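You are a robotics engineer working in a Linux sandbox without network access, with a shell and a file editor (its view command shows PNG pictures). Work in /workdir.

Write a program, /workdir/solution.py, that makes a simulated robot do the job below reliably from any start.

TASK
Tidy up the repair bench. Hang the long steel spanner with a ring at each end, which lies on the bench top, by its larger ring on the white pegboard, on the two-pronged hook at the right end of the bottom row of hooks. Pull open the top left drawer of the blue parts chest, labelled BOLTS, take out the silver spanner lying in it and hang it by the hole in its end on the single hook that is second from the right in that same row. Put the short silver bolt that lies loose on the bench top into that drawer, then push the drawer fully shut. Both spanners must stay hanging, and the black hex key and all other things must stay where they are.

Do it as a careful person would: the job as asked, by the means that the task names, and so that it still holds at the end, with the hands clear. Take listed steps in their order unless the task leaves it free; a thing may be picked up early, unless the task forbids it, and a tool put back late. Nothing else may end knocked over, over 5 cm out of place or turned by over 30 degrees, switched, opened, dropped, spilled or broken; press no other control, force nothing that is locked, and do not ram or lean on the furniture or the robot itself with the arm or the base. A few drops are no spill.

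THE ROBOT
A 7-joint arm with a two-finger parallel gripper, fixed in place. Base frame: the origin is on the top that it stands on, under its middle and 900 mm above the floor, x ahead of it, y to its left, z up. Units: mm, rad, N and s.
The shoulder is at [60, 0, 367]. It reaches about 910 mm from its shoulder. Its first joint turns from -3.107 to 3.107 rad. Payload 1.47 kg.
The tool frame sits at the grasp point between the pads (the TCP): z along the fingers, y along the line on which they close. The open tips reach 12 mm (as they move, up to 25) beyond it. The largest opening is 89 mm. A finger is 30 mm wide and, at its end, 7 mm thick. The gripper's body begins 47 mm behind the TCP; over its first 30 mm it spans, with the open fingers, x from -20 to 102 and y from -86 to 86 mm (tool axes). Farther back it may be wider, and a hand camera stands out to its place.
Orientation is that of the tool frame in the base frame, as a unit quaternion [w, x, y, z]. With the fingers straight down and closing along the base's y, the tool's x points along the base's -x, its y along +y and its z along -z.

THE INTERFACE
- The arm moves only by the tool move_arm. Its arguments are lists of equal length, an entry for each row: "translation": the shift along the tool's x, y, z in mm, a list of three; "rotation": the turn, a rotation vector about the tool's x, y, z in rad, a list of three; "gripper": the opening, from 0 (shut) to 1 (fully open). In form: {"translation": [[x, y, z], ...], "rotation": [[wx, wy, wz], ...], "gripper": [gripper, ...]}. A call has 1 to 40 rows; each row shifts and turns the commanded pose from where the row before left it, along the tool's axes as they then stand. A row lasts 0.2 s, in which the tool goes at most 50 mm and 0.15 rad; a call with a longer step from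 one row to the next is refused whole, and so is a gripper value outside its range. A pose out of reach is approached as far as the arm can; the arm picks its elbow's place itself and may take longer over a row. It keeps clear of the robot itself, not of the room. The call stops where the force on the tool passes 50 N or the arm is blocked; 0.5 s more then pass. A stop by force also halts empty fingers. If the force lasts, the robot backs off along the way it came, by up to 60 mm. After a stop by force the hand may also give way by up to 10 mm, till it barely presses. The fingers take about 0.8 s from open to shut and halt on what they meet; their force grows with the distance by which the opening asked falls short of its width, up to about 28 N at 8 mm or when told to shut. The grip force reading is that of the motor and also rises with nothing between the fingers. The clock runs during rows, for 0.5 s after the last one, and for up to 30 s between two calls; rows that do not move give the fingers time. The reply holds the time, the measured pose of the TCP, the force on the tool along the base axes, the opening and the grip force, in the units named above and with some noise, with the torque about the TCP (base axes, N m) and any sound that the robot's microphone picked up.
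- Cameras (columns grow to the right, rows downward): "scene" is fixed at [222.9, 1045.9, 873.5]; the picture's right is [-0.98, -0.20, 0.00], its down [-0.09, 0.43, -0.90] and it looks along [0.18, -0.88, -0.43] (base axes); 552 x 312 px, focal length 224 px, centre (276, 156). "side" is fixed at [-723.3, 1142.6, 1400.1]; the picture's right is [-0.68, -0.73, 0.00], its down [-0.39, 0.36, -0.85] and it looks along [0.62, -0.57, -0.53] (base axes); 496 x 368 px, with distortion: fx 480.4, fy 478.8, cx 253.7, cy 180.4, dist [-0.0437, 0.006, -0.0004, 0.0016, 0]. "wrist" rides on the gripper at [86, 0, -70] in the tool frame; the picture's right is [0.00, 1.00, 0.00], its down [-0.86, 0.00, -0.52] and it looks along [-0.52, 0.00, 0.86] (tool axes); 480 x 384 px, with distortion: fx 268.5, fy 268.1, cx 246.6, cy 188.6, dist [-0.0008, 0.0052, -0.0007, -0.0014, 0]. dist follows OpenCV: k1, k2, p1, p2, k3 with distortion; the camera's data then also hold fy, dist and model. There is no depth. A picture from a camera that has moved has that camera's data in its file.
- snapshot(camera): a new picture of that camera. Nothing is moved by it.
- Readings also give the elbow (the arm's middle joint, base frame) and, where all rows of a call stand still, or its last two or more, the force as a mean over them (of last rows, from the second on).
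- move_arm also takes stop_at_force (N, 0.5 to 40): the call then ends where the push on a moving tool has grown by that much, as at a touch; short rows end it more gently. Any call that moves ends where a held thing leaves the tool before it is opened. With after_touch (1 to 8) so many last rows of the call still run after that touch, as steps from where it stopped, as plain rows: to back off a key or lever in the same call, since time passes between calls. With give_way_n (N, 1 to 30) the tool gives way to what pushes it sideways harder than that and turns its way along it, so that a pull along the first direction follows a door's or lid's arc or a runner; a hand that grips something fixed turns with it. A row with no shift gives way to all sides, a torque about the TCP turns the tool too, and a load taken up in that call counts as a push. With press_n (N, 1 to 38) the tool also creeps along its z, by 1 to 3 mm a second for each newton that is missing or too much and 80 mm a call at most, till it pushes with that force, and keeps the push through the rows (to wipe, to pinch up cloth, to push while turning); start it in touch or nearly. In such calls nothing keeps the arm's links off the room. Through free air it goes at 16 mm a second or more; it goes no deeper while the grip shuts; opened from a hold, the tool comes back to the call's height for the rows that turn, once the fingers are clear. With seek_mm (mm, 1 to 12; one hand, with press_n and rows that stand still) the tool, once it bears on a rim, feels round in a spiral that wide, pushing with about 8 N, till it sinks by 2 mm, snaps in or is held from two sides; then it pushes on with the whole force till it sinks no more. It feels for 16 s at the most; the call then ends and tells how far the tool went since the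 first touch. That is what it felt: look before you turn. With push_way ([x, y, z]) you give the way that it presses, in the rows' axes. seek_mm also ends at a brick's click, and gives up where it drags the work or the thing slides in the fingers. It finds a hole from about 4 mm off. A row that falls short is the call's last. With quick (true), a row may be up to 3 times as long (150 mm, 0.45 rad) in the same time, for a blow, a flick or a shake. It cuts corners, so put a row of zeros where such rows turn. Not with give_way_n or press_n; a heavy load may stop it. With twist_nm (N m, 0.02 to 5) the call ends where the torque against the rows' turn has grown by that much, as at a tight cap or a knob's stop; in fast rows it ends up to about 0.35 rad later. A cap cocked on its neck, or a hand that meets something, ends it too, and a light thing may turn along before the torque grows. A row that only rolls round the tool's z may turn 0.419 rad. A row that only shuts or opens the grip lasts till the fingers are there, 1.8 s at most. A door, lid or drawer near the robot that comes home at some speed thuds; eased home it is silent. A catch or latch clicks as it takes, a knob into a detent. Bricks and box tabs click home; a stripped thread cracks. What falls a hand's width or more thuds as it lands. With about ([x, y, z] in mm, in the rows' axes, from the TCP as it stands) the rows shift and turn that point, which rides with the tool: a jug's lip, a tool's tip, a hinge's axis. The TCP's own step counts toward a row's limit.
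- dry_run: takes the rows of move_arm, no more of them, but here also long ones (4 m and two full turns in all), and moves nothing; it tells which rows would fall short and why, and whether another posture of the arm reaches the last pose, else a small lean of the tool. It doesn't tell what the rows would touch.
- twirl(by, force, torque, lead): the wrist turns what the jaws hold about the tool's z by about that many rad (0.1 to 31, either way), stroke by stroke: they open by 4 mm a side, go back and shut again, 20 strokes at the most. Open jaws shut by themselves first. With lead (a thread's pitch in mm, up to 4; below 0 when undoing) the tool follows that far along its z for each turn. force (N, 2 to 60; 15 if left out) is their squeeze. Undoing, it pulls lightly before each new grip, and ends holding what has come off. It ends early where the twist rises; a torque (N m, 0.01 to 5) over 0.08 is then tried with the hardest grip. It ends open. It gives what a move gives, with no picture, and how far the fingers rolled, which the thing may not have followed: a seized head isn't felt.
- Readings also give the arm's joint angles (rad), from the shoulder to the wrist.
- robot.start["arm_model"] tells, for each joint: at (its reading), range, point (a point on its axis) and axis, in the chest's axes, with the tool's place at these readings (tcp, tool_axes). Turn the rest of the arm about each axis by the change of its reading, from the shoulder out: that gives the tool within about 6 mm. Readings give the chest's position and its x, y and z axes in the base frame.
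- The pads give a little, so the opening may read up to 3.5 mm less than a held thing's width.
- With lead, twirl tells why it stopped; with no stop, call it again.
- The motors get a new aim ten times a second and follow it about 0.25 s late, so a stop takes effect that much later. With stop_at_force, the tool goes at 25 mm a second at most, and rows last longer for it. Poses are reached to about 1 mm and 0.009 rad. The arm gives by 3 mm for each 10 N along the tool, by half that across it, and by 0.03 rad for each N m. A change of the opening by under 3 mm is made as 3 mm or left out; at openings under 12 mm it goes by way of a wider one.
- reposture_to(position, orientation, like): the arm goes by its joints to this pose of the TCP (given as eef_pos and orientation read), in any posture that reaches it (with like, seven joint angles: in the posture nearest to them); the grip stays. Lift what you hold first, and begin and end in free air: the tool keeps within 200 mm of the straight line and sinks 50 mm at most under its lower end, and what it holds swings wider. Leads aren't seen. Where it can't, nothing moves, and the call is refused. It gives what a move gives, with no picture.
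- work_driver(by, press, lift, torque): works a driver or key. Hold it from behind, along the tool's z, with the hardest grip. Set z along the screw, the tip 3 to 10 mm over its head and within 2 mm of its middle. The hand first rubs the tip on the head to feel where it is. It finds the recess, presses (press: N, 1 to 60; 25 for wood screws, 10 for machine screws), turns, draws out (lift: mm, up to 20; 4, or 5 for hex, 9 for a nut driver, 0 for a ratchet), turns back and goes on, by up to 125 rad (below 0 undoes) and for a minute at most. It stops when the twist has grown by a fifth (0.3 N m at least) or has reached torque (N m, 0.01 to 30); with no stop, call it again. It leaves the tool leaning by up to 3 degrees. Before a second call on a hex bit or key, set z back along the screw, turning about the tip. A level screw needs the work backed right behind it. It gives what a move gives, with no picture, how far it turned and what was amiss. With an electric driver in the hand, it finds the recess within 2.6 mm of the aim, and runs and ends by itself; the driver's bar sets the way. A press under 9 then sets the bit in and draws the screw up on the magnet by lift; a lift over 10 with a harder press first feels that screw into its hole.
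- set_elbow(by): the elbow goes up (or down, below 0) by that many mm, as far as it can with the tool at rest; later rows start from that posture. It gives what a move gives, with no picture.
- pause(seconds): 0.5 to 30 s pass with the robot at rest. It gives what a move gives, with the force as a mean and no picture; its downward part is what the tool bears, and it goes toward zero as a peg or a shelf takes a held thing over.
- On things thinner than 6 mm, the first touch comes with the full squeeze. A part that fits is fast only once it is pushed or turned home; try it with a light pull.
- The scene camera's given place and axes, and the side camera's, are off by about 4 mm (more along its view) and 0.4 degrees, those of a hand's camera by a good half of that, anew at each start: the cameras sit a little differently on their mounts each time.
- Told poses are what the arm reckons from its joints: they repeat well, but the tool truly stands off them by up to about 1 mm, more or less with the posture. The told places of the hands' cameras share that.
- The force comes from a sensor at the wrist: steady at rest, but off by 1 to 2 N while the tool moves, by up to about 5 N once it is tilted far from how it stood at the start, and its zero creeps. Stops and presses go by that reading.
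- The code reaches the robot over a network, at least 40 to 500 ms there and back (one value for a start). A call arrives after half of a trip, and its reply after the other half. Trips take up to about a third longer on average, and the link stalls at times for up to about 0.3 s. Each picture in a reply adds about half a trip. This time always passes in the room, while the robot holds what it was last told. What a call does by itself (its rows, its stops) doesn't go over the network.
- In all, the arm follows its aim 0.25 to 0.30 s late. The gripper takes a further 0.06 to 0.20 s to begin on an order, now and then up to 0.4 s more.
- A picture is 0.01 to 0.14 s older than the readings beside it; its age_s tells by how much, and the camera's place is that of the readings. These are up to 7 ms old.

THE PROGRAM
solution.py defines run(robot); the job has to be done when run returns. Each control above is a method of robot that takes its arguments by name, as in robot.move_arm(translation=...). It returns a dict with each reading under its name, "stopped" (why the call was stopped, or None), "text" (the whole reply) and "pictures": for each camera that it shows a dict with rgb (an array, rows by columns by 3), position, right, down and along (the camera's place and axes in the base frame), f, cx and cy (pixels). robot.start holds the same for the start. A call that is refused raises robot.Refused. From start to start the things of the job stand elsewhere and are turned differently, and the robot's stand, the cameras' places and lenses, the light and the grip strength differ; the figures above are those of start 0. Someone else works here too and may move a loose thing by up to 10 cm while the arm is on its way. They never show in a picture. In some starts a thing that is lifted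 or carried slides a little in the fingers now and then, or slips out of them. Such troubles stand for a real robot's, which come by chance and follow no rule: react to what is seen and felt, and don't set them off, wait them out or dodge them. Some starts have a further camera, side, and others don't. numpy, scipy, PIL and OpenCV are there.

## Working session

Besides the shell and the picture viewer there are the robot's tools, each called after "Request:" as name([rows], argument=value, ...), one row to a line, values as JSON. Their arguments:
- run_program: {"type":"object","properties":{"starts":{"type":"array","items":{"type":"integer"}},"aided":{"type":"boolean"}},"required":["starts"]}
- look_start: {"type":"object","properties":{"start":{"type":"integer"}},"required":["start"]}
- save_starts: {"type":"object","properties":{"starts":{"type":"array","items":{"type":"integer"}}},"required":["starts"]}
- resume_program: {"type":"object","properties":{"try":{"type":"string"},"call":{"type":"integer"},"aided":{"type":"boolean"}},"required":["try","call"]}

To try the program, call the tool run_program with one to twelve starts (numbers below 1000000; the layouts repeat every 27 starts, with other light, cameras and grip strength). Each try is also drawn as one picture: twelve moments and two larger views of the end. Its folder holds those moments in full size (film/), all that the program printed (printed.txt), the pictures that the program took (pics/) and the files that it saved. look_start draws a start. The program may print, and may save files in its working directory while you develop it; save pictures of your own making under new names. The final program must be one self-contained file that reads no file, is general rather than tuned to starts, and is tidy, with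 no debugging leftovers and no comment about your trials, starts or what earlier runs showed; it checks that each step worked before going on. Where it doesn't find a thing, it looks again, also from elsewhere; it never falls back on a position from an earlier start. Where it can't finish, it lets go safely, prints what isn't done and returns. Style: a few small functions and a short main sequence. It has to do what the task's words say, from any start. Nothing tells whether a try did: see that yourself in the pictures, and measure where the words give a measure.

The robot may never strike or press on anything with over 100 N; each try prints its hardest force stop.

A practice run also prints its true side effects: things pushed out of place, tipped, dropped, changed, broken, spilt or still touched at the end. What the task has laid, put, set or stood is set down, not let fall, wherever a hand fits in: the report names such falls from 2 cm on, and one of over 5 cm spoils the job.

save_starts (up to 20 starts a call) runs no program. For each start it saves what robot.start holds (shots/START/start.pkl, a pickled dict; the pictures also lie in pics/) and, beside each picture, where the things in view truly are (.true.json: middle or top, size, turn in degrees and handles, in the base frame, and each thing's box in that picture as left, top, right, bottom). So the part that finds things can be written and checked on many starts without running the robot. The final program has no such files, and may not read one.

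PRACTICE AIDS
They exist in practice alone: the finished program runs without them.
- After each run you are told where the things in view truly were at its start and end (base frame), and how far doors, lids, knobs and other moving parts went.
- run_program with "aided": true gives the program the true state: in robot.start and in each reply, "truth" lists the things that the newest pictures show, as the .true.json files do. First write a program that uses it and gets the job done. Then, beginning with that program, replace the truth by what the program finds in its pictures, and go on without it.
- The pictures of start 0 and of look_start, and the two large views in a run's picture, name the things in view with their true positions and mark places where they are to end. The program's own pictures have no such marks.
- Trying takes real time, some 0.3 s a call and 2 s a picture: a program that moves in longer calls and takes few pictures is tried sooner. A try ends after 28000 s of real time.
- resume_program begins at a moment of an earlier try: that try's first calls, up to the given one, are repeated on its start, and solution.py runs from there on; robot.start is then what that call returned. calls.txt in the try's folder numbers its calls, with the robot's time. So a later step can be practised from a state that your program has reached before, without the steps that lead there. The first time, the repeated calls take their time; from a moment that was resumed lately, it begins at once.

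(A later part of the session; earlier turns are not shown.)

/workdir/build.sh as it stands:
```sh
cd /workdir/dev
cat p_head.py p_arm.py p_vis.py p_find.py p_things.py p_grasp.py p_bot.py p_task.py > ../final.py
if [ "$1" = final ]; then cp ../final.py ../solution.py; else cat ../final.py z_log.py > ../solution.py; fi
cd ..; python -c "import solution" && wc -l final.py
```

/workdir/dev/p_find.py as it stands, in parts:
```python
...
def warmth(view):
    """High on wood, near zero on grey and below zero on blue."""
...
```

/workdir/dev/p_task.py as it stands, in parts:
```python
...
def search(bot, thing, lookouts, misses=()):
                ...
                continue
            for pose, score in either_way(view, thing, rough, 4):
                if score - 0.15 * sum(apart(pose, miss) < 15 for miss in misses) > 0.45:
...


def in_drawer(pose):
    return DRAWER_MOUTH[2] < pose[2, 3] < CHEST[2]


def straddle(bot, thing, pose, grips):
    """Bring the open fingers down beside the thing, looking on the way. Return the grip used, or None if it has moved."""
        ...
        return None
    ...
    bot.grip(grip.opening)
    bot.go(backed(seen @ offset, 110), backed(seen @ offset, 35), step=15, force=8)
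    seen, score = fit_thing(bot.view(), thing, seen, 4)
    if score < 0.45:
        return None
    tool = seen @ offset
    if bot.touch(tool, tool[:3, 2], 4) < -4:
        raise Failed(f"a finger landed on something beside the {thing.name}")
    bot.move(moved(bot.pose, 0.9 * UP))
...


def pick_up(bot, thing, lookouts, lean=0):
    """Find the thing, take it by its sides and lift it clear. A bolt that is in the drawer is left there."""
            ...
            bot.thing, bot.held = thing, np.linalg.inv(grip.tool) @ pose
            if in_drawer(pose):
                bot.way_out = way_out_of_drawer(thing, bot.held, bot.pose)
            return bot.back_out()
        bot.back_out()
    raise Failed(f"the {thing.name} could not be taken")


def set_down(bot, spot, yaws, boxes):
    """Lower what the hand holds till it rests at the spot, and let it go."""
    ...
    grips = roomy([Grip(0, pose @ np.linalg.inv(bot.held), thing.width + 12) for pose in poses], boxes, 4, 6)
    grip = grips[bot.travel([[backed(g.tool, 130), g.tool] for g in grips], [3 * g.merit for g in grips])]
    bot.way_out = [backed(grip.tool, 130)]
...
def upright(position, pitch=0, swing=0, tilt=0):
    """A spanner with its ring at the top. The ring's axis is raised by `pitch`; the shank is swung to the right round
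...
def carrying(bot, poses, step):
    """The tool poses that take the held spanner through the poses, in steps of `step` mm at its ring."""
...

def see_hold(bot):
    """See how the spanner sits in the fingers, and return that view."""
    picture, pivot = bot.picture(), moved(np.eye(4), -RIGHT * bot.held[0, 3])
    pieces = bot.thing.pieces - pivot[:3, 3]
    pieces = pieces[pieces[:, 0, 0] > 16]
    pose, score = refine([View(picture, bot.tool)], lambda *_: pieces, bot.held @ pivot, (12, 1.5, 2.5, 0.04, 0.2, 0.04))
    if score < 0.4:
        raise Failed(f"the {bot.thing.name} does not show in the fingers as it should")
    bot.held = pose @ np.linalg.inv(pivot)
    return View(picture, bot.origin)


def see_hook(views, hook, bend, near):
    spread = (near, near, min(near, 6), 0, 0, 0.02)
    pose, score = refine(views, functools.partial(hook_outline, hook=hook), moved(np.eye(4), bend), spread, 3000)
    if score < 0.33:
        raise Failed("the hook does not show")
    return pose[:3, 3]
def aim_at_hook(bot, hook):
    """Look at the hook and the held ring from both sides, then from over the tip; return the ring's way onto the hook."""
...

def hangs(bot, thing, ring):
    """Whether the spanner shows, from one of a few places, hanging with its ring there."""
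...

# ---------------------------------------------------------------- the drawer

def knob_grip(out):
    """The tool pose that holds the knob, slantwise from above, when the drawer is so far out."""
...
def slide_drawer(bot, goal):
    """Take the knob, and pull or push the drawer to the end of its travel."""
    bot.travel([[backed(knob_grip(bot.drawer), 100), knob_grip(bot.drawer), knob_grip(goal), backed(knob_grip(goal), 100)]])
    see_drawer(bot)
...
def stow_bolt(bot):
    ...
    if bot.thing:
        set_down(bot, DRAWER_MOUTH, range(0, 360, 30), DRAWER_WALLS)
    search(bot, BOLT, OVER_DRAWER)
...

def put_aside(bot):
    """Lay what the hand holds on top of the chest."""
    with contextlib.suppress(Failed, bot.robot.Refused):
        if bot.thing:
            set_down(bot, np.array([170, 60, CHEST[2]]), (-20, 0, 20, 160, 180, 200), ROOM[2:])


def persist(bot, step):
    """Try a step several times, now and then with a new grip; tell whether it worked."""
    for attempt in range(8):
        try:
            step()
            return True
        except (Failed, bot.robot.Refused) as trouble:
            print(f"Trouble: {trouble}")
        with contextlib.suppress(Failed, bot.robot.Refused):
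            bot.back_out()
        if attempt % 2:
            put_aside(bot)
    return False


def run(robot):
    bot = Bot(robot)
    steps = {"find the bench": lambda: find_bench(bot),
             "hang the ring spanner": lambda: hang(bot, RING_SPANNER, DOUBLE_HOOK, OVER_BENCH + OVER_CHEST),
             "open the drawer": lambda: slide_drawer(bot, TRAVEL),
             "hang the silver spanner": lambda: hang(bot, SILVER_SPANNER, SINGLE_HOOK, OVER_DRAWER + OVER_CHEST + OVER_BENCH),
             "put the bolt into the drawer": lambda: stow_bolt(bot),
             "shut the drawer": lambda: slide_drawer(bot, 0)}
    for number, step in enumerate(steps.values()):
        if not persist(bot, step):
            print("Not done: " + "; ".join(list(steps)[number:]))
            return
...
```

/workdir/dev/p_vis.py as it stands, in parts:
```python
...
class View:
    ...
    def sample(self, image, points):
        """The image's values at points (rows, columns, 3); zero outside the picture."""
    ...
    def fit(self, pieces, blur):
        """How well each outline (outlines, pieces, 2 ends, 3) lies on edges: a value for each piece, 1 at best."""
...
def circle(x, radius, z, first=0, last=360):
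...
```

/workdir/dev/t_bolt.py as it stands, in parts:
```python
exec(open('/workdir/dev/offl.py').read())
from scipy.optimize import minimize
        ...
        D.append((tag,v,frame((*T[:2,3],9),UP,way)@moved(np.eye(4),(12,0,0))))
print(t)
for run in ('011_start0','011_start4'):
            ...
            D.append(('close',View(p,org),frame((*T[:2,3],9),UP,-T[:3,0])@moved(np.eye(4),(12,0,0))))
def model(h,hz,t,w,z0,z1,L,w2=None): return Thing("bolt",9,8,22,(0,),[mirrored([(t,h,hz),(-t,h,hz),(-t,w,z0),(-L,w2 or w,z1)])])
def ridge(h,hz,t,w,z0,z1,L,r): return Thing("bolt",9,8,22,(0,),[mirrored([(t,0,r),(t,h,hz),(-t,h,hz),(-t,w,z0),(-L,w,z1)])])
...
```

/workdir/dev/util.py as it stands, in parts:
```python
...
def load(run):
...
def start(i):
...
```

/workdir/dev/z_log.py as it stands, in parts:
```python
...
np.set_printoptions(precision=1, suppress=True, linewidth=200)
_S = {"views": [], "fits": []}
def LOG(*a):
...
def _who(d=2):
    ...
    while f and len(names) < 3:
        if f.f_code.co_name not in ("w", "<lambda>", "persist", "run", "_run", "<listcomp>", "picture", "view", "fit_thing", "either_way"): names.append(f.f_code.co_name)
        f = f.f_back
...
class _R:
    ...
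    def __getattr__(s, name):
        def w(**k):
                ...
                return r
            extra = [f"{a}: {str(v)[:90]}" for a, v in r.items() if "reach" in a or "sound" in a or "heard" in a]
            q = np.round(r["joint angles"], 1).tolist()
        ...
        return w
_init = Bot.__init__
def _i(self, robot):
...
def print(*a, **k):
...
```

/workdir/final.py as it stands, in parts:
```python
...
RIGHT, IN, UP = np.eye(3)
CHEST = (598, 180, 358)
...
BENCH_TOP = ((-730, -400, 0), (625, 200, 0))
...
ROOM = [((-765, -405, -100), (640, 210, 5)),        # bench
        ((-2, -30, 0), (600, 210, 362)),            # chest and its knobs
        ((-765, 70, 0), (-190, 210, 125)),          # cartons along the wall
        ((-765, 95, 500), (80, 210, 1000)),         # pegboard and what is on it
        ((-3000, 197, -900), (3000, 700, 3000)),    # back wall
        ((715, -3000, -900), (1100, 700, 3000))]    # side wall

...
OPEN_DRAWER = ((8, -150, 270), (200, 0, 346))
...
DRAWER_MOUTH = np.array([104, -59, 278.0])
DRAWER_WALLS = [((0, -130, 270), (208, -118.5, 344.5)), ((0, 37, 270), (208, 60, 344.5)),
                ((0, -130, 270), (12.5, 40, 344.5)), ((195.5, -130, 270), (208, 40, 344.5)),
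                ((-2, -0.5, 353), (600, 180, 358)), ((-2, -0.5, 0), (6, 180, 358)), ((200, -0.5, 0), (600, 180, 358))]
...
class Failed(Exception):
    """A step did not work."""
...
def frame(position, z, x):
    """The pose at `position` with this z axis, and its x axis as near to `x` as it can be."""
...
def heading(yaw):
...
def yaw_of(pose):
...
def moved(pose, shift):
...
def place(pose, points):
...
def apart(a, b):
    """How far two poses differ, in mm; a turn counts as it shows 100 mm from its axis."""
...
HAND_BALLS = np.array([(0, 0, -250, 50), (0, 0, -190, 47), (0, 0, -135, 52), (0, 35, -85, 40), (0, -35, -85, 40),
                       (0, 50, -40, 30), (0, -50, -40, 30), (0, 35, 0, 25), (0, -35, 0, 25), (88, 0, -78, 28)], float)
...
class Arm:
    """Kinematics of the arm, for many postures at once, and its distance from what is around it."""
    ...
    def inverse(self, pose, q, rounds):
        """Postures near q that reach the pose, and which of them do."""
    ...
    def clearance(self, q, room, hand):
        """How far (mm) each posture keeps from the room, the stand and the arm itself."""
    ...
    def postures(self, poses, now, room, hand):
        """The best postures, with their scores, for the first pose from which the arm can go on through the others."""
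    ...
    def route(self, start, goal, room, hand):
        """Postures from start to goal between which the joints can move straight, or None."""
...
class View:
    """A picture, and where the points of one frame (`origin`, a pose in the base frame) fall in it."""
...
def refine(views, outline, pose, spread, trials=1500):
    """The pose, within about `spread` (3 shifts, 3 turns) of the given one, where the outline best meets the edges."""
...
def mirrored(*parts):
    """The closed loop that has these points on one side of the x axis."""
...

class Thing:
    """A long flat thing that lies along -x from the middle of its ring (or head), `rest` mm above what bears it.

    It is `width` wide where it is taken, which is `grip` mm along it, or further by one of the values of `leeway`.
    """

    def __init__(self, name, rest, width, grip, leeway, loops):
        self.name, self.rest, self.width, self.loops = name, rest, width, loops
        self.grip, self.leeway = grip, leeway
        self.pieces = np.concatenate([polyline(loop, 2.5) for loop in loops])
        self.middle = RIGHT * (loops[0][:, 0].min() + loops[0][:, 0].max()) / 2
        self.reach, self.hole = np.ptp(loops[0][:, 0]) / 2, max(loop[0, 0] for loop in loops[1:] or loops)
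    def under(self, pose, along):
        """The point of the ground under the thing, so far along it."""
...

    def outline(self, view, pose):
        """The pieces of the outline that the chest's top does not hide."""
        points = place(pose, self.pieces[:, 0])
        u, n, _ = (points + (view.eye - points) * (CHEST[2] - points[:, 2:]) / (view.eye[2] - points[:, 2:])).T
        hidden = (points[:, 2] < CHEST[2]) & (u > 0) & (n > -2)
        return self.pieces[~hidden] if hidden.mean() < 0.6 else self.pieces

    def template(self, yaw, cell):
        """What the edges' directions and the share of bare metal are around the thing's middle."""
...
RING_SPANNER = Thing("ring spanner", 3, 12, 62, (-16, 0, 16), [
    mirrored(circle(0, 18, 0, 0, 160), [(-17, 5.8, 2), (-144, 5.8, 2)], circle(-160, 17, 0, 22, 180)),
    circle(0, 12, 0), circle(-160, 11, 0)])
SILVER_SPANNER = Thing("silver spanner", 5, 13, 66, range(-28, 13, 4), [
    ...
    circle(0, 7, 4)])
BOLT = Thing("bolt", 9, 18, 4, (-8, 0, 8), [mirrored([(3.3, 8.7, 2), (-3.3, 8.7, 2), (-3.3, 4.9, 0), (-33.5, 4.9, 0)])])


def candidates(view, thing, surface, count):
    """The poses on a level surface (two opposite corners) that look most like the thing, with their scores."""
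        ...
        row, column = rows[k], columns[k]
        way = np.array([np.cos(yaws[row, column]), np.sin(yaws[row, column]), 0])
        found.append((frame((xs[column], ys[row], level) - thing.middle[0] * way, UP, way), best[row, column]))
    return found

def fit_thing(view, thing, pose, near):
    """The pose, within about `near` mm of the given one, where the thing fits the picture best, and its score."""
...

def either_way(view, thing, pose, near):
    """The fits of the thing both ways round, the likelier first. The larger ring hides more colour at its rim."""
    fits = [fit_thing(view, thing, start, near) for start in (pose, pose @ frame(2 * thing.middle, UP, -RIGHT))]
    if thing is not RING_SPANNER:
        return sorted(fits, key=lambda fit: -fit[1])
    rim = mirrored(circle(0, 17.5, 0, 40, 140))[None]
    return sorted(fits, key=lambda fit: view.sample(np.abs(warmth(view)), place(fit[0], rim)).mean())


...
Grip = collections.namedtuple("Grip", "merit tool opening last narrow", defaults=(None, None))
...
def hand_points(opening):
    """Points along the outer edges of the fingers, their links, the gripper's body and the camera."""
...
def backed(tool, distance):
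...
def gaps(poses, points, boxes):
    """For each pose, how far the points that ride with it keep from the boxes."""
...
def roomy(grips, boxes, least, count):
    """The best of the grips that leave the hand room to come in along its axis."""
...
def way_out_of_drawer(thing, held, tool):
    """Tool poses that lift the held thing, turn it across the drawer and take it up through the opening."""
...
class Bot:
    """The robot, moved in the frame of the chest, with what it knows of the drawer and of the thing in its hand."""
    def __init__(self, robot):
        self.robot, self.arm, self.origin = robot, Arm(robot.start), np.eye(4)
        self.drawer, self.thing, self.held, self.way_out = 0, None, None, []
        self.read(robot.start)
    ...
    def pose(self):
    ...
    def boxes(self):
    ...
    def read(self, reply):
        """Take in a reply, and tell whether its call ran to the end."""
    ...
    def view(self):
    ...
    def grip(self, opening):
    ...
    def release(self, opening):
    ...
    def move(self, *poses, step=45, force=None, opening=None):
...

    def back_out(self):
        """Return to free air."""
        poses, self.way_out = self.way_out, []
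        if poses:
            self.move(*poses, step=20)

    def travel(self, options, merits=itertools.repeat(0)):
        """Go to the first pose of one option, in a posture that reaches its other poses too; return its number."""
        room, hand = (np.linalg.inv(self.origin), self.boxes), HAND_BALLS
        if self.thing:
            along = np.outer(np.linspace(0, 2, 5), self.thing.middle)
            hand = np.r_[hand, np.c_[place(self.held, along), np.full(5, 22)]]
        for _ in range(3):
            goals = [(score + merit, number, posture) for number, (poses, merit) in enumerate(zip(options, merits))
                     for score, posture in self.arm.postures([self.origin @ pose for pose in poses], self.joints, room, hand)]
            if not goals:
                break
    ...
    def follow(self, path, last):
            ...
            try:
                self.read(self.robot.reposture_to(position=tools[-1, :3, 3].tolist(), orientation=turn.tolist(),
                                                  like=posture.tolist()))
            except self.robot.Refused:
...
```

```bash
cd /workdir && grep -v "CAND\|FIT\|truth\|PRINT" runs/011_start4/dbg.txt | cut -c1-200 | sed 's/stopped in row/row/; s/the force on.*//; s/move<//; s/follow<//' | sed -n '62,84p;96,112p'; grep "FIT.*see_h" runs/011_start4/dbg.txt | tail -10 | cut -c1-150
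```

```text
75 184s back_out 2 [-263.5   33.6  709.7] F [ 1.  -0.7 -1.5] op 12.7 25.9  
76 187s travel R [-231.8   29.6  745.1] F [ 1.1 -1.3 -1.4] op 12.7 25.6 [0.5, -1.3, -0.0, 2.5, 0.8, 0.6, -0.8] 
77 189s travel R [-165.7   34.6  707.7] F [ 1.1 -0.9 -1.4] op 12.7 25.8 [0.4, -1.2, -0.2, 2.5, 1.0, 0.6, -1.1] 
79 191s go 7 [-266.1   37.3  706.4] F [ 1.1 -1.  -1.3] op 12.7 26.3  
81 197s go 17 [-218.    54.8  743.4] F [ 0.6 -0.2 -0.6] op 12.7 25.5  
83 206s hang 40 [-216.1   84.9  683. ] F [ 1.   0.  -0.4] op 12.7 26.1  
84 210s hang 14 [-215.1  102.6  672. ] F [ 0.2  0.5 -0.8] op 13.1 25.8  
85 211s hang 13 [-215.   102.5  671.5] F [ 1.1 -0.6 -1.2] op 13.1 26.5  row 3: 
86 213s grip<release 1 [-215.1  102.5  671.8] F [ 1.  -1.  -0.7] op 35.9 0.0  
87 214s back_out 4 [-215.5   42.1  671.5] F [ 1.3 -0.9 -0.8] op 35.9 0.0  
88 216s go 3 [-215.7   -8.1  681.5] F [ 1.4 -0.7 -0.8] op 88.7 0.1  
90 219s travel R [-169.3  -50.2  536.4] F [ 1.  -0.4 -0.1] op 88.7 0.1 [0.3, -1.5, -0.3, 2.7, 0.3, 1.2, -0.8] 
91 220s travel R [-113.  -185.5  384.1] F [0.6 0.  0.5] op 88.7 0.2 [0.2, -1.5, -0.6, 2.7, -0.4, 1.6, -0.8] 
93 224s travel R [-113.1 -185.   384.3] F [0.6 0.2 0.4] op 88.7 0.0 [0.2, -1.5, -0.6, 2.7, -0.3, 1.6, -0.8] 
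95 228s travel R [  -3.3 -271.3  253.7] F [ 0.6  0.1 -0.1] op 88.7 0.2 [0.2, -1.1, -1.1, 2.7, -0.7, 1.3, -0.0] 
96 229s travel R [ -63.7 -267.8  154.4] F [0.4 0.6 0. ] op 88.7 0.0 [0.3, -0.8, -1.2, 2.9, -1.0, 1.2, 0.1] 
98 232s grip<straddle 1 [ -63.5 -267.8  154.7] F [0.4 0.6 0. ] op 37.6 0.1  
99 236s go 9 [ -84.3 -281.1   61.8] F [-0.   0.7 -0.1] op 37.6 0.1  
101 239s touch 3 [ -88.4 -285.4   34.4] F [ 0.3  0.6 -0.5] op 37.6 0.1  
102 242s touch 17 [ -90.2 -287.2   25.1] F [0.4 0.2 0.6] op 37.6 0.0  row 13: 
103 244s straddle 2 [ -90.5 -287.1   26.1] F [ 0.3  0.6 -0.2] op 37.6 0.1  
104 245s grip<pick_up 1 [ -90.3 -287.2   26.1] F [ 0.3  0.8 -0.1] op 20.3 26.3  
105 247s back_out 8 [ -71.9 -265.2  154.9] F [ 0.2  0.9 -0.4] op 20.3 25.5  
   FIT#22 see_hold<aim_at_hook score 0.85 at [-5.3 -0.1 21.4] yaw -0.4 d [-5.3  0.1 -0.6] [-3.  -0.7  0.4]
   FIT#23 see_hold<aim_at_hook score 0.98 at [ 0.2  0.4 21.2] yaw -0.6 d [ 0.2 -0.5  0.1] [ 1.3 -0.6  0.1]
   FIT#24 see_hook<aim_at_hook score 0.70 at [-217.2  120.1  718.7] yaw 0.2 d [-0.2 -1.3 -3.1] [0.  0.  0.2]
   FIT#25 see_hold<aim_at_hook score 0.88 at [-1.7 -0.3 24.3] yaw -0.5 d [-1.7  0.8 -3. ] [-0.2 -0.1 -0.1]
   FIT#26 see_hook<aim_at_hook score 0.54 at [-217.4  119.4  718.7] yaw 0.3 d [-0.1 -0.7  0. ] [0.  0.  0.3]
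   FIT#27 see_hold<aim_at_hook score 0.86 at [ 1.5  0.1 21.9] yaw -0.7 d [ 1.5 -0.5  2.3] [-0.4  1.2  0.3]
   FIT#28 see_hold<aim_at_hook score 0.95 at [-0.1  0.6 20.4] yaw -1.0 d [-0.1 -0.5  1.5] [3.  0.6 0.3]
   FIT#29 see_hook<aim_at_hook score 0.71 at [-217.   120.7  718.4] yaw 0.2 d [-0.  -0.7 -3.4] [0.  0.  0.2]
   FIT#30 see_hold<aim_at_hook score 0.89 at [-2.1  0.2 22.2] yaw -0.9 d [-2.1  0.4 -1.9] [-3.   2.3 -0. ]
   FIT#31 see_hook<aim_at_hook score 0.58 at [-217.3  120.2  718.4] yaw 0.0 d [-0.3 -0.6 -0. ] [0. 0. 0.]
```

```bash
cd /workdir && grep -v "CAND\|FIT\|truth\|PRINT" runs/011_start4/dbg.txt | cut -c1-200 | sed 's/stopped in row/row/; s/the force on.*//; s/move<//; s/follow<//' | sed -n '58,61p'; grep "FIT.*see_h" runs/011_start0/dbg.txt | tail -5 | cut -c1-150;  grep "hang " runs/011_start0/dbg.txt | tail -4 | cut -c1-130; python dev/crops.py 4 2.3 78 011_start4:23 011_start4:25 011_start4:30 011_start0:$(grep "FIT.*see_hold" runs/011_start0/dbg.txt | tail -1 | sed 's/.*FIT#//; s/ .*//') 011_start4:26.0 011_start4:26.1 011_start4:26.2 011_start4:31.2
```

```text
69 161s go 6 [-266.6   37.5  707. ] F [ 1.3 -1.  -1.5] op 12.7 26.4  
71 166s go 17 [-216.9   54.7  743.7] F [ 0.6 -0.4 -0.9] op 12.7 26.1  
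73 174s hang 40 [-215.    72.   698.1] F [ 0.6 -0.4 -0.7] op 12.7 26.1  row 32: 
74 183s back_out 40 [-258.2   29.3  711.6] F [ 1.1 -1.  -0.7] op 12.7 25.8  
   FIT#27 see_hold<aim_at_hook score 0.63 at [ 5.2  0.2 27.8] yaw 1.3 d [-0.2 -0.2  1.5] [ 3.   1.8 -1.2]
   FIT#28 see_hold<aim_at_hook score 0.67 at [ 2.9  1.1 27.5] yaw -1.8 d [-2.5 -1.  -0.7] [-3.  -0.6  2.9]
   FIT#29 see_hook<aim_at_hook score 0.64 at [-217.8  124.8  719.8] yaw -0.8 d [-0.8  3.4 -2. ] [ 0.   0.  -0.8]
   FIT#30 see_hold<aim_at_hook score 0.95 at [ 4.2 -0.1 30.3] yaw -0.1 d [ 0.1  1.1 -1.9] [ 0.  -2.2 -1.6]
   FIT#31 see_hook<aim_at_hook score 0.45 at [-218.   124.9  719.7] yaw -0.5 d [-0.1  0.1 -0. ] [ 0.   0.  -0.5]
87 221s move<hang 40 [-185.7   85.1  672.1] F [-1.3 -0.4  0.5] op 13.2 28.4  
88 228s move<hang 27 [-218.4  100.8  653.9] F [-1.4 -0.9  0.7] op 13.2 28.1  
89 230s move<hang 13 [-217.8  101.1  649.6] F [-1.5 -0.8  1.9] op 13.2 27.9  stopped in row 8: the force on the tool changed by as
   FIT#32 hangs<hang score 0.55 at [-219.   133.8  715.6] yaw 134.2 d [-0.2  1.3 -2.8] [7.4 1.  0.9]
```

View /workdir/v/a.png

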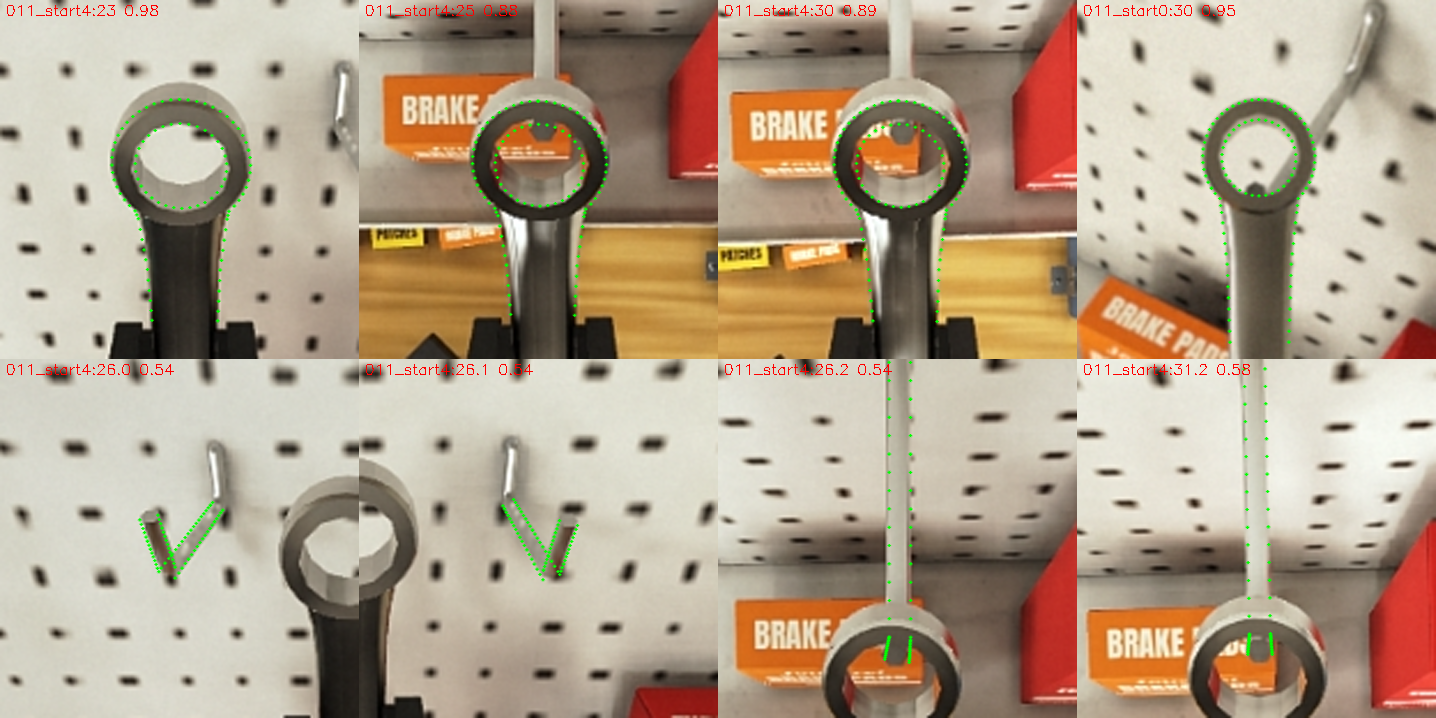

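```bash
cd /workdir && cat > dev/t_nw.py <<'E'
import sys,pickle; sys.path.insert(0,'/workdir/dev'); sys.path.insert(0,'/workdir')
from util import start
exec(open('/workdir/final.py').read())
np.set_printoptions(precision=2,suppress=True,linewidth=200)
S=pickle.load(open('/workdir/runs/011_start4/log.pkl','rb')); s,B,th=start(4); arm=Arm(s)
_,who,org,tool,lens,r=S['views'][-2]
q,_=arm.inverse(tool,np.array([[0.3,-0.8,-1.2,2.9,-1.0,1.2,0.1]]),10); q=q[0]; room=(np.linalg.inv(org),ROOM+[OPEN_DRAWER])
T=room[0]@tool; pose=frame((-93.4,-291,9),UP,heading(np.radians(49.9))); held=np.linalg.inv(moved(backed(T,-130),(0,0,0)))@pose; print(q,held[:3,3],np.degrees(np.arcsin(T[2,0])))
hand=np.r_[HAND_BALLS,np.c_[place(held,np.outer(np.linspace(0,2,5),BOLT.middle)),np.full(5,22)]]
print('now',arm.clearance(q[None],room,hand))
poses=[frame(DRAWER_MOUTH+9*UP-BOLT.middle[0]*w,UP,w) for w in map(heading,np.radians(range(0,360,30)))]
G=[Grip(0,p@np.linalg.inv(held),30) for p in poses]
print([round(float(gaps([g.tool],hand_points(30),DRAWER_WALLS)[0])) for g in G])
for g in roomy(G,DRAWER_WALLS,4,6):
    P=arm.postures([org@backed(g.tool,130),org@g.tool],q,room,hand); print(round(np.degrees(yaw_of(g.tool))),g.merit,[(round(a),arm.route(q,b,room,hand) is not None) for a,b in P])
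E
python dev/t_nw.py
```

```text
[ 0.26 -0.83 -1.22  2.86 -0.98  1.17  0.14] [-6.1   3.9  19.98] -12.150388211818022
now [50.1]
[0, -2, -8, -1, -2, -3, -2, -5, -6, 1, 1, -2]
```

```bash
cd /workdir && cat > dev/ed.py <<'E'
def sub(p,old,new):
    s=open(p).read(); assert s.count(old)>=1,(p,old); open(p,'w').write(s.replace(old,new))
def block(p,a,b,new):
    s=open(p).read(); i=s.index(a); j=s.index(b,i) if b else len(s); open(p,'w').write(s[:i]+new+s[j:])
H,A,V,F,T,G,B,K,Z=['/workdir/dev/'+n+'.py' for n in 'p_head p_arm p_vis p_find p_things p_grasp p_bot p_task z_log'.split()]
E
grep -n "^def \|^class " dev/p_vis.py dev/p_find.py | cut -c1-70 | tr '\n' ' '; python - <<'E'
exec(open('/workdir/dev/ed.py').read())
sub(H,"((715, -3000, -900), (1100, 700, 3000))]    # side wall","((657, -3000, -900), (1100, 700, 3000))]    # side wall")
sub(T,'''    It is `width` wide where it is taken, which is `grip` mm along it, or further by one of the values of `leeway`.
    """

    def __init__(self, name, rest, width, grip, leeway, loops):
        self.name, self.rest, self.width, self.loops = name, rest, width, loops
        self.grip, self.leeway = grip, leeway
''','''    It is `width` wide where it is taken, which is `grip` mm along it, or further by one of the values of `leeway`.
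    Its `rim`, if it has one, is a line that it covers only when it lies the right way round.
    """

    def __init__(self, name, rest, width, grip, leeway, loops, rim=None):
        self.name, self.rest, self.width, self.loops = name, rest, width, loops
        self.grip, self.leeway, self.rim = grip, leeway, rim
''')
block(T,"    def outline(self","    def template",'''    def outline(self, view, pose):
        """The pieces of the outline that the chest's top does not hide."""
        points = place(pose, self.pieces[:, 0])
        depth = (points + (view.eye - points) * (CHEST[2] - points[:, 2:]) / (view.eye[2] - points[:, 2:]))[:, 1]
        return self.pieces[depth < -2] if in_drawer(pose) and (depth < -2).mean() > 0.3 else self.pieces

''')
sub(T,"class Thing:",'''def in_drawer(pose):
    return DRAWER_MOUTH[2] < pose[2, 3] < CHEST[2]


class Thing:''')
block(K,"def in_drawer(","def straddle","")
sub(T,"circle(0, 12, 0), circle(-160, 11, 0)])","circle(0, 12, 0), circle(-160, 11, 0)], rim=mirrored(circle(0, 17.5, 0, 40, 140)))")
block(T,"BOLT = Thing(","def candidates",'''BOLT = Thing("bolt", 9, 9, 23, (0, 3), [mirrored([(3.2, 8.4, 3), (-3.2, 8.4, 3), (-3.2, 4.1, 0), (-33.5, 4.1, -4)])],
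             rim=mirrored(circle(0, 6.5, 3, 70, 110)))


''')
block(T,"def either_way(",None,'''def either_way(view, thing, pose, near):
    """The fits of the thing both ways round, the likelier first."""
    fits = [fit_thing(view, thing, start, near) for start in (pose, pose @ frame(2 * thing.middle, UP, -RIGHT))]
    if thing.rim is None:
        return sorted(fits, key=lambda fit: -fit[1])
    colour = np.abs(warmth(view))
    return sorted(fits, key=lambda fit: view.sample(colour, place(fit[0], [thing.rim])).mean() - 0.2 * fit[1])
''')
E
cat > dev/t_bolt2.py <<'E'
src=open('/workdir/dev/t_bolt.py').read(); exec(src[:src.index('def model')].replace('print(t)',''))
out={}
for tag,v,P in D:
    if tag=='survey':
        c=candidates(v,BOLT,BENCH_TOP,4); Q=c[0][0]; e=np.linalg.norm(place(Q,BOLT.middle)-place(P,BOLT.middle)); print(f'{e:.0f}:{c[0][1]:.2f}/{c[1][1]:.2f}',end=' ')
        P=Q if Q[:3,0]@P[:3,0]>0 else Q@frame(2*BOLT.middle,UP,-RIGHT)
    fits=[fit_thing(v,BOLT,s,7) for s in (P,P@frame(2*BOLT.middle,UP,-RIGHT))]; col=np.abs(warmth(v))
    r=[v.sample(col,place(f[0],[BOLT.rim])).mean() for f in fits]
    out.setdefault(tag,[]).append((fits[0][1],fits[0][1]-fits[1][1],r[1]-r[0]))
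for k,a in out.items(): print('\n',k,*np.round(np.array(a).T,2),sep='\n')
E
python dev/t_bolt2.py
```

```text
dev/p_vis.py:4:class View: dev/p_vis.py:38:def doubled(way): dev/p_vis.py:44:def edge_field(rgb, blur): dev/p_vis.py:53:def polyline(corners, step): dev/p_vis.py:60:def circle(x, radius, z, first=0, last=360): dev/p_vis.py:65:def posed(pose, changes): dev/p_vis.py:72:def refine(views, outline, pose, spread, trials=1500): dev/p_find.py:2:def flat_map(view, image, height, xs, ys): dev/p_find.py:7:def warmth(view): dev/p_find.py:13:def bare(view): dev/p_find.py:18:def locate_bench(pictures): dev/p_find.py:41:def finger_outline(opening): dev/p_find.py:48:def chest_outline(view, pose): dev/p_find.py:58:def rod_outline(view, pose, rods, radius): dev/p_find.py:67:def hook_outline(view, pose, hook): dev/p_find.py:72:def drawer_outline(view, pose): dev/p_find.py:78:def corner_outline(view, pose): 5:1.24/1.03 4:1.31/1.02 5:1.16/0.95 3:1.22/0.99 3:1.18/0.96 3:1.30/1.00 3:1.29/1.01 3:1.44/1.00 3:1.18/0.90 3:1.19/0.95 4:1.28/1.03 5:1.19/1.01 4:1.37/0.97 4:1.33/1.00 3:1.27/1.00 

survey
[0.67 0.65 0.74 0.62 0.67 0.69 0.71 0.85 0.69 0.6  0.76 0.55 0.74 0.68 0.73]
[0.15 0.16 0.18 0.14 0.13 0.2  0.21 0.24 0.18 0.05 0.26 0.01 0.2  0.07 0.2 ]
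[0.3  0.12 0.29 0.29 0.27 0.31 0.18 0.33 0.25 0.29 0.32 0.14 0.34 0.27 0.26]


bolt
[0.8  0.78 0.71 0.85 0.86 0.75 0.92 0.91 0.85 0.73 0.79 0.78 0.93 0.82 0.79]
[0.2  0.2  0.18 0.27 0.23 0.18 0.18 0.28 0.19 0.1  0.24 0.14 0.22 0.15 0.19]
[0.4  0.31 0.36 0.39 0.38 0.43 0.35 0.43 0.37 0.4  0.4  0.37 0.38 0.37 0.35]


close
[0.8  0.46 0.78 0.55 0.62 0.43]
[ 0.27 -0.02  0.24  0.13  0.17  0.16]
[0.34 0.11 0.33 0.24 0.15 0.02]
```

```bash
cd /workdir && python - <<'E'
exec(open('/workdir/dev/ed.py').read())
sub(B,"self.drawer, self.thing, self.held, self.way_out = 0, None, None, []","self.drawer, self.thing, self.held, self.way_out, self.free_spot = 0, None, None, [], None")
block(B,"    def back_out(self):","        if self.thing:\n            along",'''    def back_out(self):
        """Return to free air, from wherever on the way out the hand is."""
        if self.way_out:
            nearest = np.argmin([apart(pose, self.pose) for pose in self.way_out])
            self.go(*self.way_out[nearest:], step=15, force=15)
        self.way_out = []

    def travel(self, options, merits=itertools.repeat(0), boxes=None):
        """Go to the first pose of one option, in a posture that reaches its other poses too, and return its number.

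        `boxes` are what the arm has to keep clear of at those poses, if that is not all that stands there now.
        """
        self.back_out()
        room, hand = (np.linalg.inv(self.origin), self.boxes), HAND_BALLS
        ahead = room[0], boxes or self.boxes
''')
sub(B,"self.joints, room, hand)]\n            if not goals","self.joints, ahead, hand)]\n            if not goals")
block(B,"            try:\n                self.read(self.robot.reposture_to",None,'''            try:
                free = self.read(self.robot.reposture_to(position=tools[-1, :3, 3].tolist(), orientation=turn.tolist(),
                                                         like=posture.tolist()))
            except self.robot.Refused:
                free = self.move(*np.linalg.inv(self.origin) @ tools, step=25)
            if not free or apart(self.tool, tools[-1]) > 8:
                return False
        return True
''')
sub(K,"either_way(view, thing, rough, 4)","either_way(view, thing, rough, 7)")
block(K,"    bot.go(backed(seen @ offset, 110)","    if bot.touch(tool, tool[:3, 2], 4) < -4",'''    bot.go(backed(seen @ offset, 110), backed(seen @ offset, 35), step=15, force=8)
    if grip.last is None:
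        seen, score = fit_thing(bot.view(), thing, seen, 4)
    if score < 0.35:
        return None
    tool = seen @ offset
''')
sub(K,'''            if in_drawer(pose):
                bot.way_out = way_out_of_drawer(thing, bot.held, bot.pose)
''','''            if in_drawer(pose):
                bot.way_out = way_out_of_drawer(thing, bot.held, bot.pose)
            elif thing is RING_SPANNER and pose[2, 3] < DRAWER_MOUTH[2]:
                bot.free_spot = thing.under(pose, -thing.middle[0]), yaw_of(pose)
''')
block(K,"def set_down(","    grip = grips[bot.travel([[backed(g.tool, 130), g.tool] for g in grips]",'''def set_down(bot, spots, boxes):
    """Lower what the hand holds till it rests at one of the spots (a point and a yaw), and let it go."""
    thing, hold = bot.thing, np.linalg.inv(bot.held)
    grips = roomy([Grip(0, thing.lying(*spot) @ hold, thing.width + 12) for spot in spots], boxes, 3, 12)
''')
sub(T,"    def outline(self",'''    def lying(self, point, yaw):
        """Its pose with its middle over that point of the ground."""
        return frame(point + self.rest * UP - self.middle[0] * heading(yaw), UP, heading(yaw))

    def outline(self''')
sub(T,'''        way = np.array([np.cos(yaws[row, column]), np.sin(yaws[row, column]), 0])
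        found.append((frame((xs[column], ys[row], level) - thing.middle[0] * way, UP, way), best[row, column]))
''','''        found.append((thing.lying(np.array([xs[column], ys[row], low[2]]), yaws[row, column]), best[row, column]))
''')
sub(K,"set_down(bot, DRAWER_MOUTH, range(0, 360, 30), DRAWER_WALLS)","""points = DRAWER_MOUTH + np.outer((0, -12, 12), IN)
        set_down(bot, itertools.product(points, np.radians(range(0, 360, 30))), DRAWER_WALLS)""")
block(K,"def see_hold(","def see_hook(",'''def see_hold(bot):
    """See how the spanner sits in the fingers, through which it may have slid down to its ring; return that view."""
    picture, fits = bot.picture(), []
    for along in np.arange(bot.held[0, 3], 20, -16):
        pivot = moved(np.eye(4), -along * RIGHT)
        pieces = bot.thing.pieces - pivot[:3, 3]
        pose, score = refine([View(picture, bot.tool)], lambda *_: pieces[pieces[:, 0, 0] > 16],
                             bot.held @ moved(np.eye(4), -bot.held[0, 3] * RIGHT), (10, 1.5, 2.5, 0.04, 0.2, 0.04))
        fits.append((score, pose @ np.linalg.inv(pivot)))
    score, held = max(fits, key=lambda fit: fit[0])
    if score < 0.4:
        raise Failed(f"the {bot.thing.name} does not show in the fingers as it should")
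    bot.held = held
    return View(picture, bot.origin)


''')
block(K,"def hangs(","# ---------------------------------------------------------------- the drawer",'''def lower_onto_hook(bot, thing, path):
    """Thread the ring on, lower it till the hook bears it, and let it go."""
    bot.way_out = path[::-1] + bot.way_out
    if not bot.move(*path, force=4) or apart(bot.pose, path[-1]) > 4:
        raise Failed(f"the {thing.name} caught on the hook")
    if bot.move(moved(bot.pose, -UP * (thing.hole + 4)), step=1, force=3):
        raise Failed(f"the hook does not bear the {thing.name}")
    bot.release(36)


def hangs(bot, thing, ring, tool):
    """Whether the spanner shows, from one of a few places in front of that tool pose, on the prong that has `ring`."""
    for side in (0, 40, -40):
        bot.go(moved(tool, (side, -110, 0)), opening=89)
        expected = upright(ring - UP * (thing.hole - 2))
        if refine([bot.view()], lambda *_: thing.pieces, expected, (6, 6, 30, 0.25, 0.1, 0.1), 3000)[1] > 0.35:
            return True
    return False


def hang(bot, thing, hook, lookouts):
    """Hang a spanner by its ring. For a far hook it is taken with the hand leaning back, which gains reach."""
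    if not bot.thing:
        far = np.linalg.norm(place(bot.origin, hook.bend) - bot.arm.points[0]) > 680
        pick_up(bot, thing, lookouts, -0.42 if far else 0)
    poses = aim_at_hook(bot, hook)
    path = carrying(bot, poses, 2)
    try:
        lower_onto_hook(bot, thing, path)
    except Failed as trouble:
        if bot.thing:
            raise
        print(f"Trouble: {trouble}")
    bot.way_out = [moved(bot.pose, -60 * IN)]
    bot.back_out()
    if not hangs(bot, thing, poses[-1][:3, 3], path[-1]):
        raise Failed(f"the {thing.name} does not show on its hook")


''')
sub(K,"knob_grip(goal), backed(knob_grip(goal), 100)]])","knob_grip(goal), backed(knob_grip(goal), 100)]],\n               boxes=ROOM)")
block(K,"def put_aside(","def run(",'''def put_aside(bot):
    """Lay what the hand holds where the ring spanner lay."""
    if bot.thing and bot.free_spot:
        point, yaw = bot.free_spot
        set_down(bot, [(point, yaw), (point, yaw + np.pi)], bot.boxes[1:])


def recover(bot, afresh):
    """Get back to free air, without the thing if that holds the hand back; to begin `afresh`, also empty the hand."""
    with contextlib.suppress(Failed, bot.robot.Refused):
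        try:
            bot.back_out()
        except Failed:
            bot.release(bot.opening + 12)
            bot.way_out = [backed(bot.pose, 100)]
            bot.back_out()
        if afresh:
            put_aside(bot)


def persist(bot, step):
    """Try a step several times, now and then with a new grip; tell whether it worked."""
    for attempt in range(1, 10):
        try:
            step()
            return True
        except (Failed, bot.robot.Refused) as trouble:
            print(f"Trouble: {trouble}")
        recover(bot, afresh=attempt % 3 == 0)
    return False


''')
# logger
sub(Z,'_S = {"views": [], "fits": []}','_S = {"views": [], "fits": [], "calls": [], "holds": []}')
sub(Z,"            extra = [","            _S['calls'].append((s.n, name, _who(), k, {a: v for a, v in r.items() if a not in ('pictures', 'truth')}, b.origin, b.drawer, b.thing and b.thing.name, b.held))\n            extra = [")
sub(Z,"_init = Bot.__init__",'''_see_hold = see_hold
def see_hold(bot):
    v = _see_hold(bot); r = _S["views"][-1][5]
    t = [t for t in r.get("truth", []) if t["name"] == {"ring spanner": "19 mm ring spanner", "silver spanner": "spanner"}[bot.thing.name]]
    mid = place(bot.tool @ bot.held, bot.thing.middle)
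    LOG("   HOLD ring in tool", bot.held[:3, 3], "pitch %.1f" % np.degrees(np.arcsin(bot.held[2, 0])), *[f"true-believed (tool) {bot.tool[:3, :3].T @ (x['centre'] - mid)}" for x in t])
    return v
_init = Bot.__init__''')
sub(Z,'"fit_thing", "either_way")','"fit_thing", "either_way", "_see_hold")')
E
sh build.sh; cat dev/util.py | head -30
```

```text
1112 final.py
import numpy as np, cv2, pickle, sys
sys.path.insert(0,'/workdir')
from mont import mont
np.set_printoptions(precision=2,suppress=True,linewidth=160)
def load(run):
    B,log=pickle.load(open(f'/workdir/runs/{run}/log.pkl','rb'))
    return B,[(t,r['pictures'][c]) for t,c,r in log]
def KD(p): return np.array([[p['f'],0,p['cx']],[0,p.get('fy',p['f']),p['cy']],[0,0,1.]]),np.array(p.get('dist',np.zeros(5)),float)
def camR(p):
    U,_,V=np.linalg.svd(np.array([p['right'],p['down'],p['along']])); return U@V
def proj(p,B,X):
    X=np.atleast_2d(X)@B[:3,:3].T+B[:3,3]; C=(X-p['position'])@camR(p).T
    K,D=KD(p); return cv2.projectPoints(C,np.zeros(3),np.zeros(3),K,D)[0][:,0]
def ray(p,B,uv):
    K,D=KD(p); n=cv2.undistortPoints(np.array([[uv]],float),K,D)[0,0]
    d=camR(p).T@np.r_[n,1]; return B[:3,:3].T@(p['position']-B[:3,3]),B[:3,:3].T@d/np.linalg.norm(d)
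def tri(B,obs):
    A=np.zeros((3,3));b=np.zeros(3)
    for p,uv in obs:
        o,d=ray(p,B,uv); M=np.eye(3)-np.outer(d,d); A+=M;b+=M@o
    X=np.linalg.solve(A,b); return X,[np.round(proj(p,B,X)[0]-uv,1).tolist() for p,uv in obs]
def onplane(p,B,uv,ax,val):
    o,d=ray(p,B,uv); return o+d*(val-o[ax])/d[ax]
def crop(p,c,r=40,s=6,grid=10):
    im=p['rgb'][:,:,::-1]; x0,y0=int(c[0]-r),int(c[1]-r)
    M=np.array([[s,0,-s*x0],[0,s,-s*y0]],float)
    o=cv2.warpAffine(np.ascontiguousarray(im),M,(2*r*s,2*r*s),flags=cv2.INTER_CUBIC)
    for x in range((x0//grid+1)*grid,x0+2*r,grid):
        cv2.line(o,((x-x0)*s,0),((x-x0)*s,8),(0,0,255)); cv2.putText(o,str(x),((x-x0)*s-12,20),0,.35,(0,0,255))
    for y in range((y0//grid+1)*grid,y0+2*r,grid):
```

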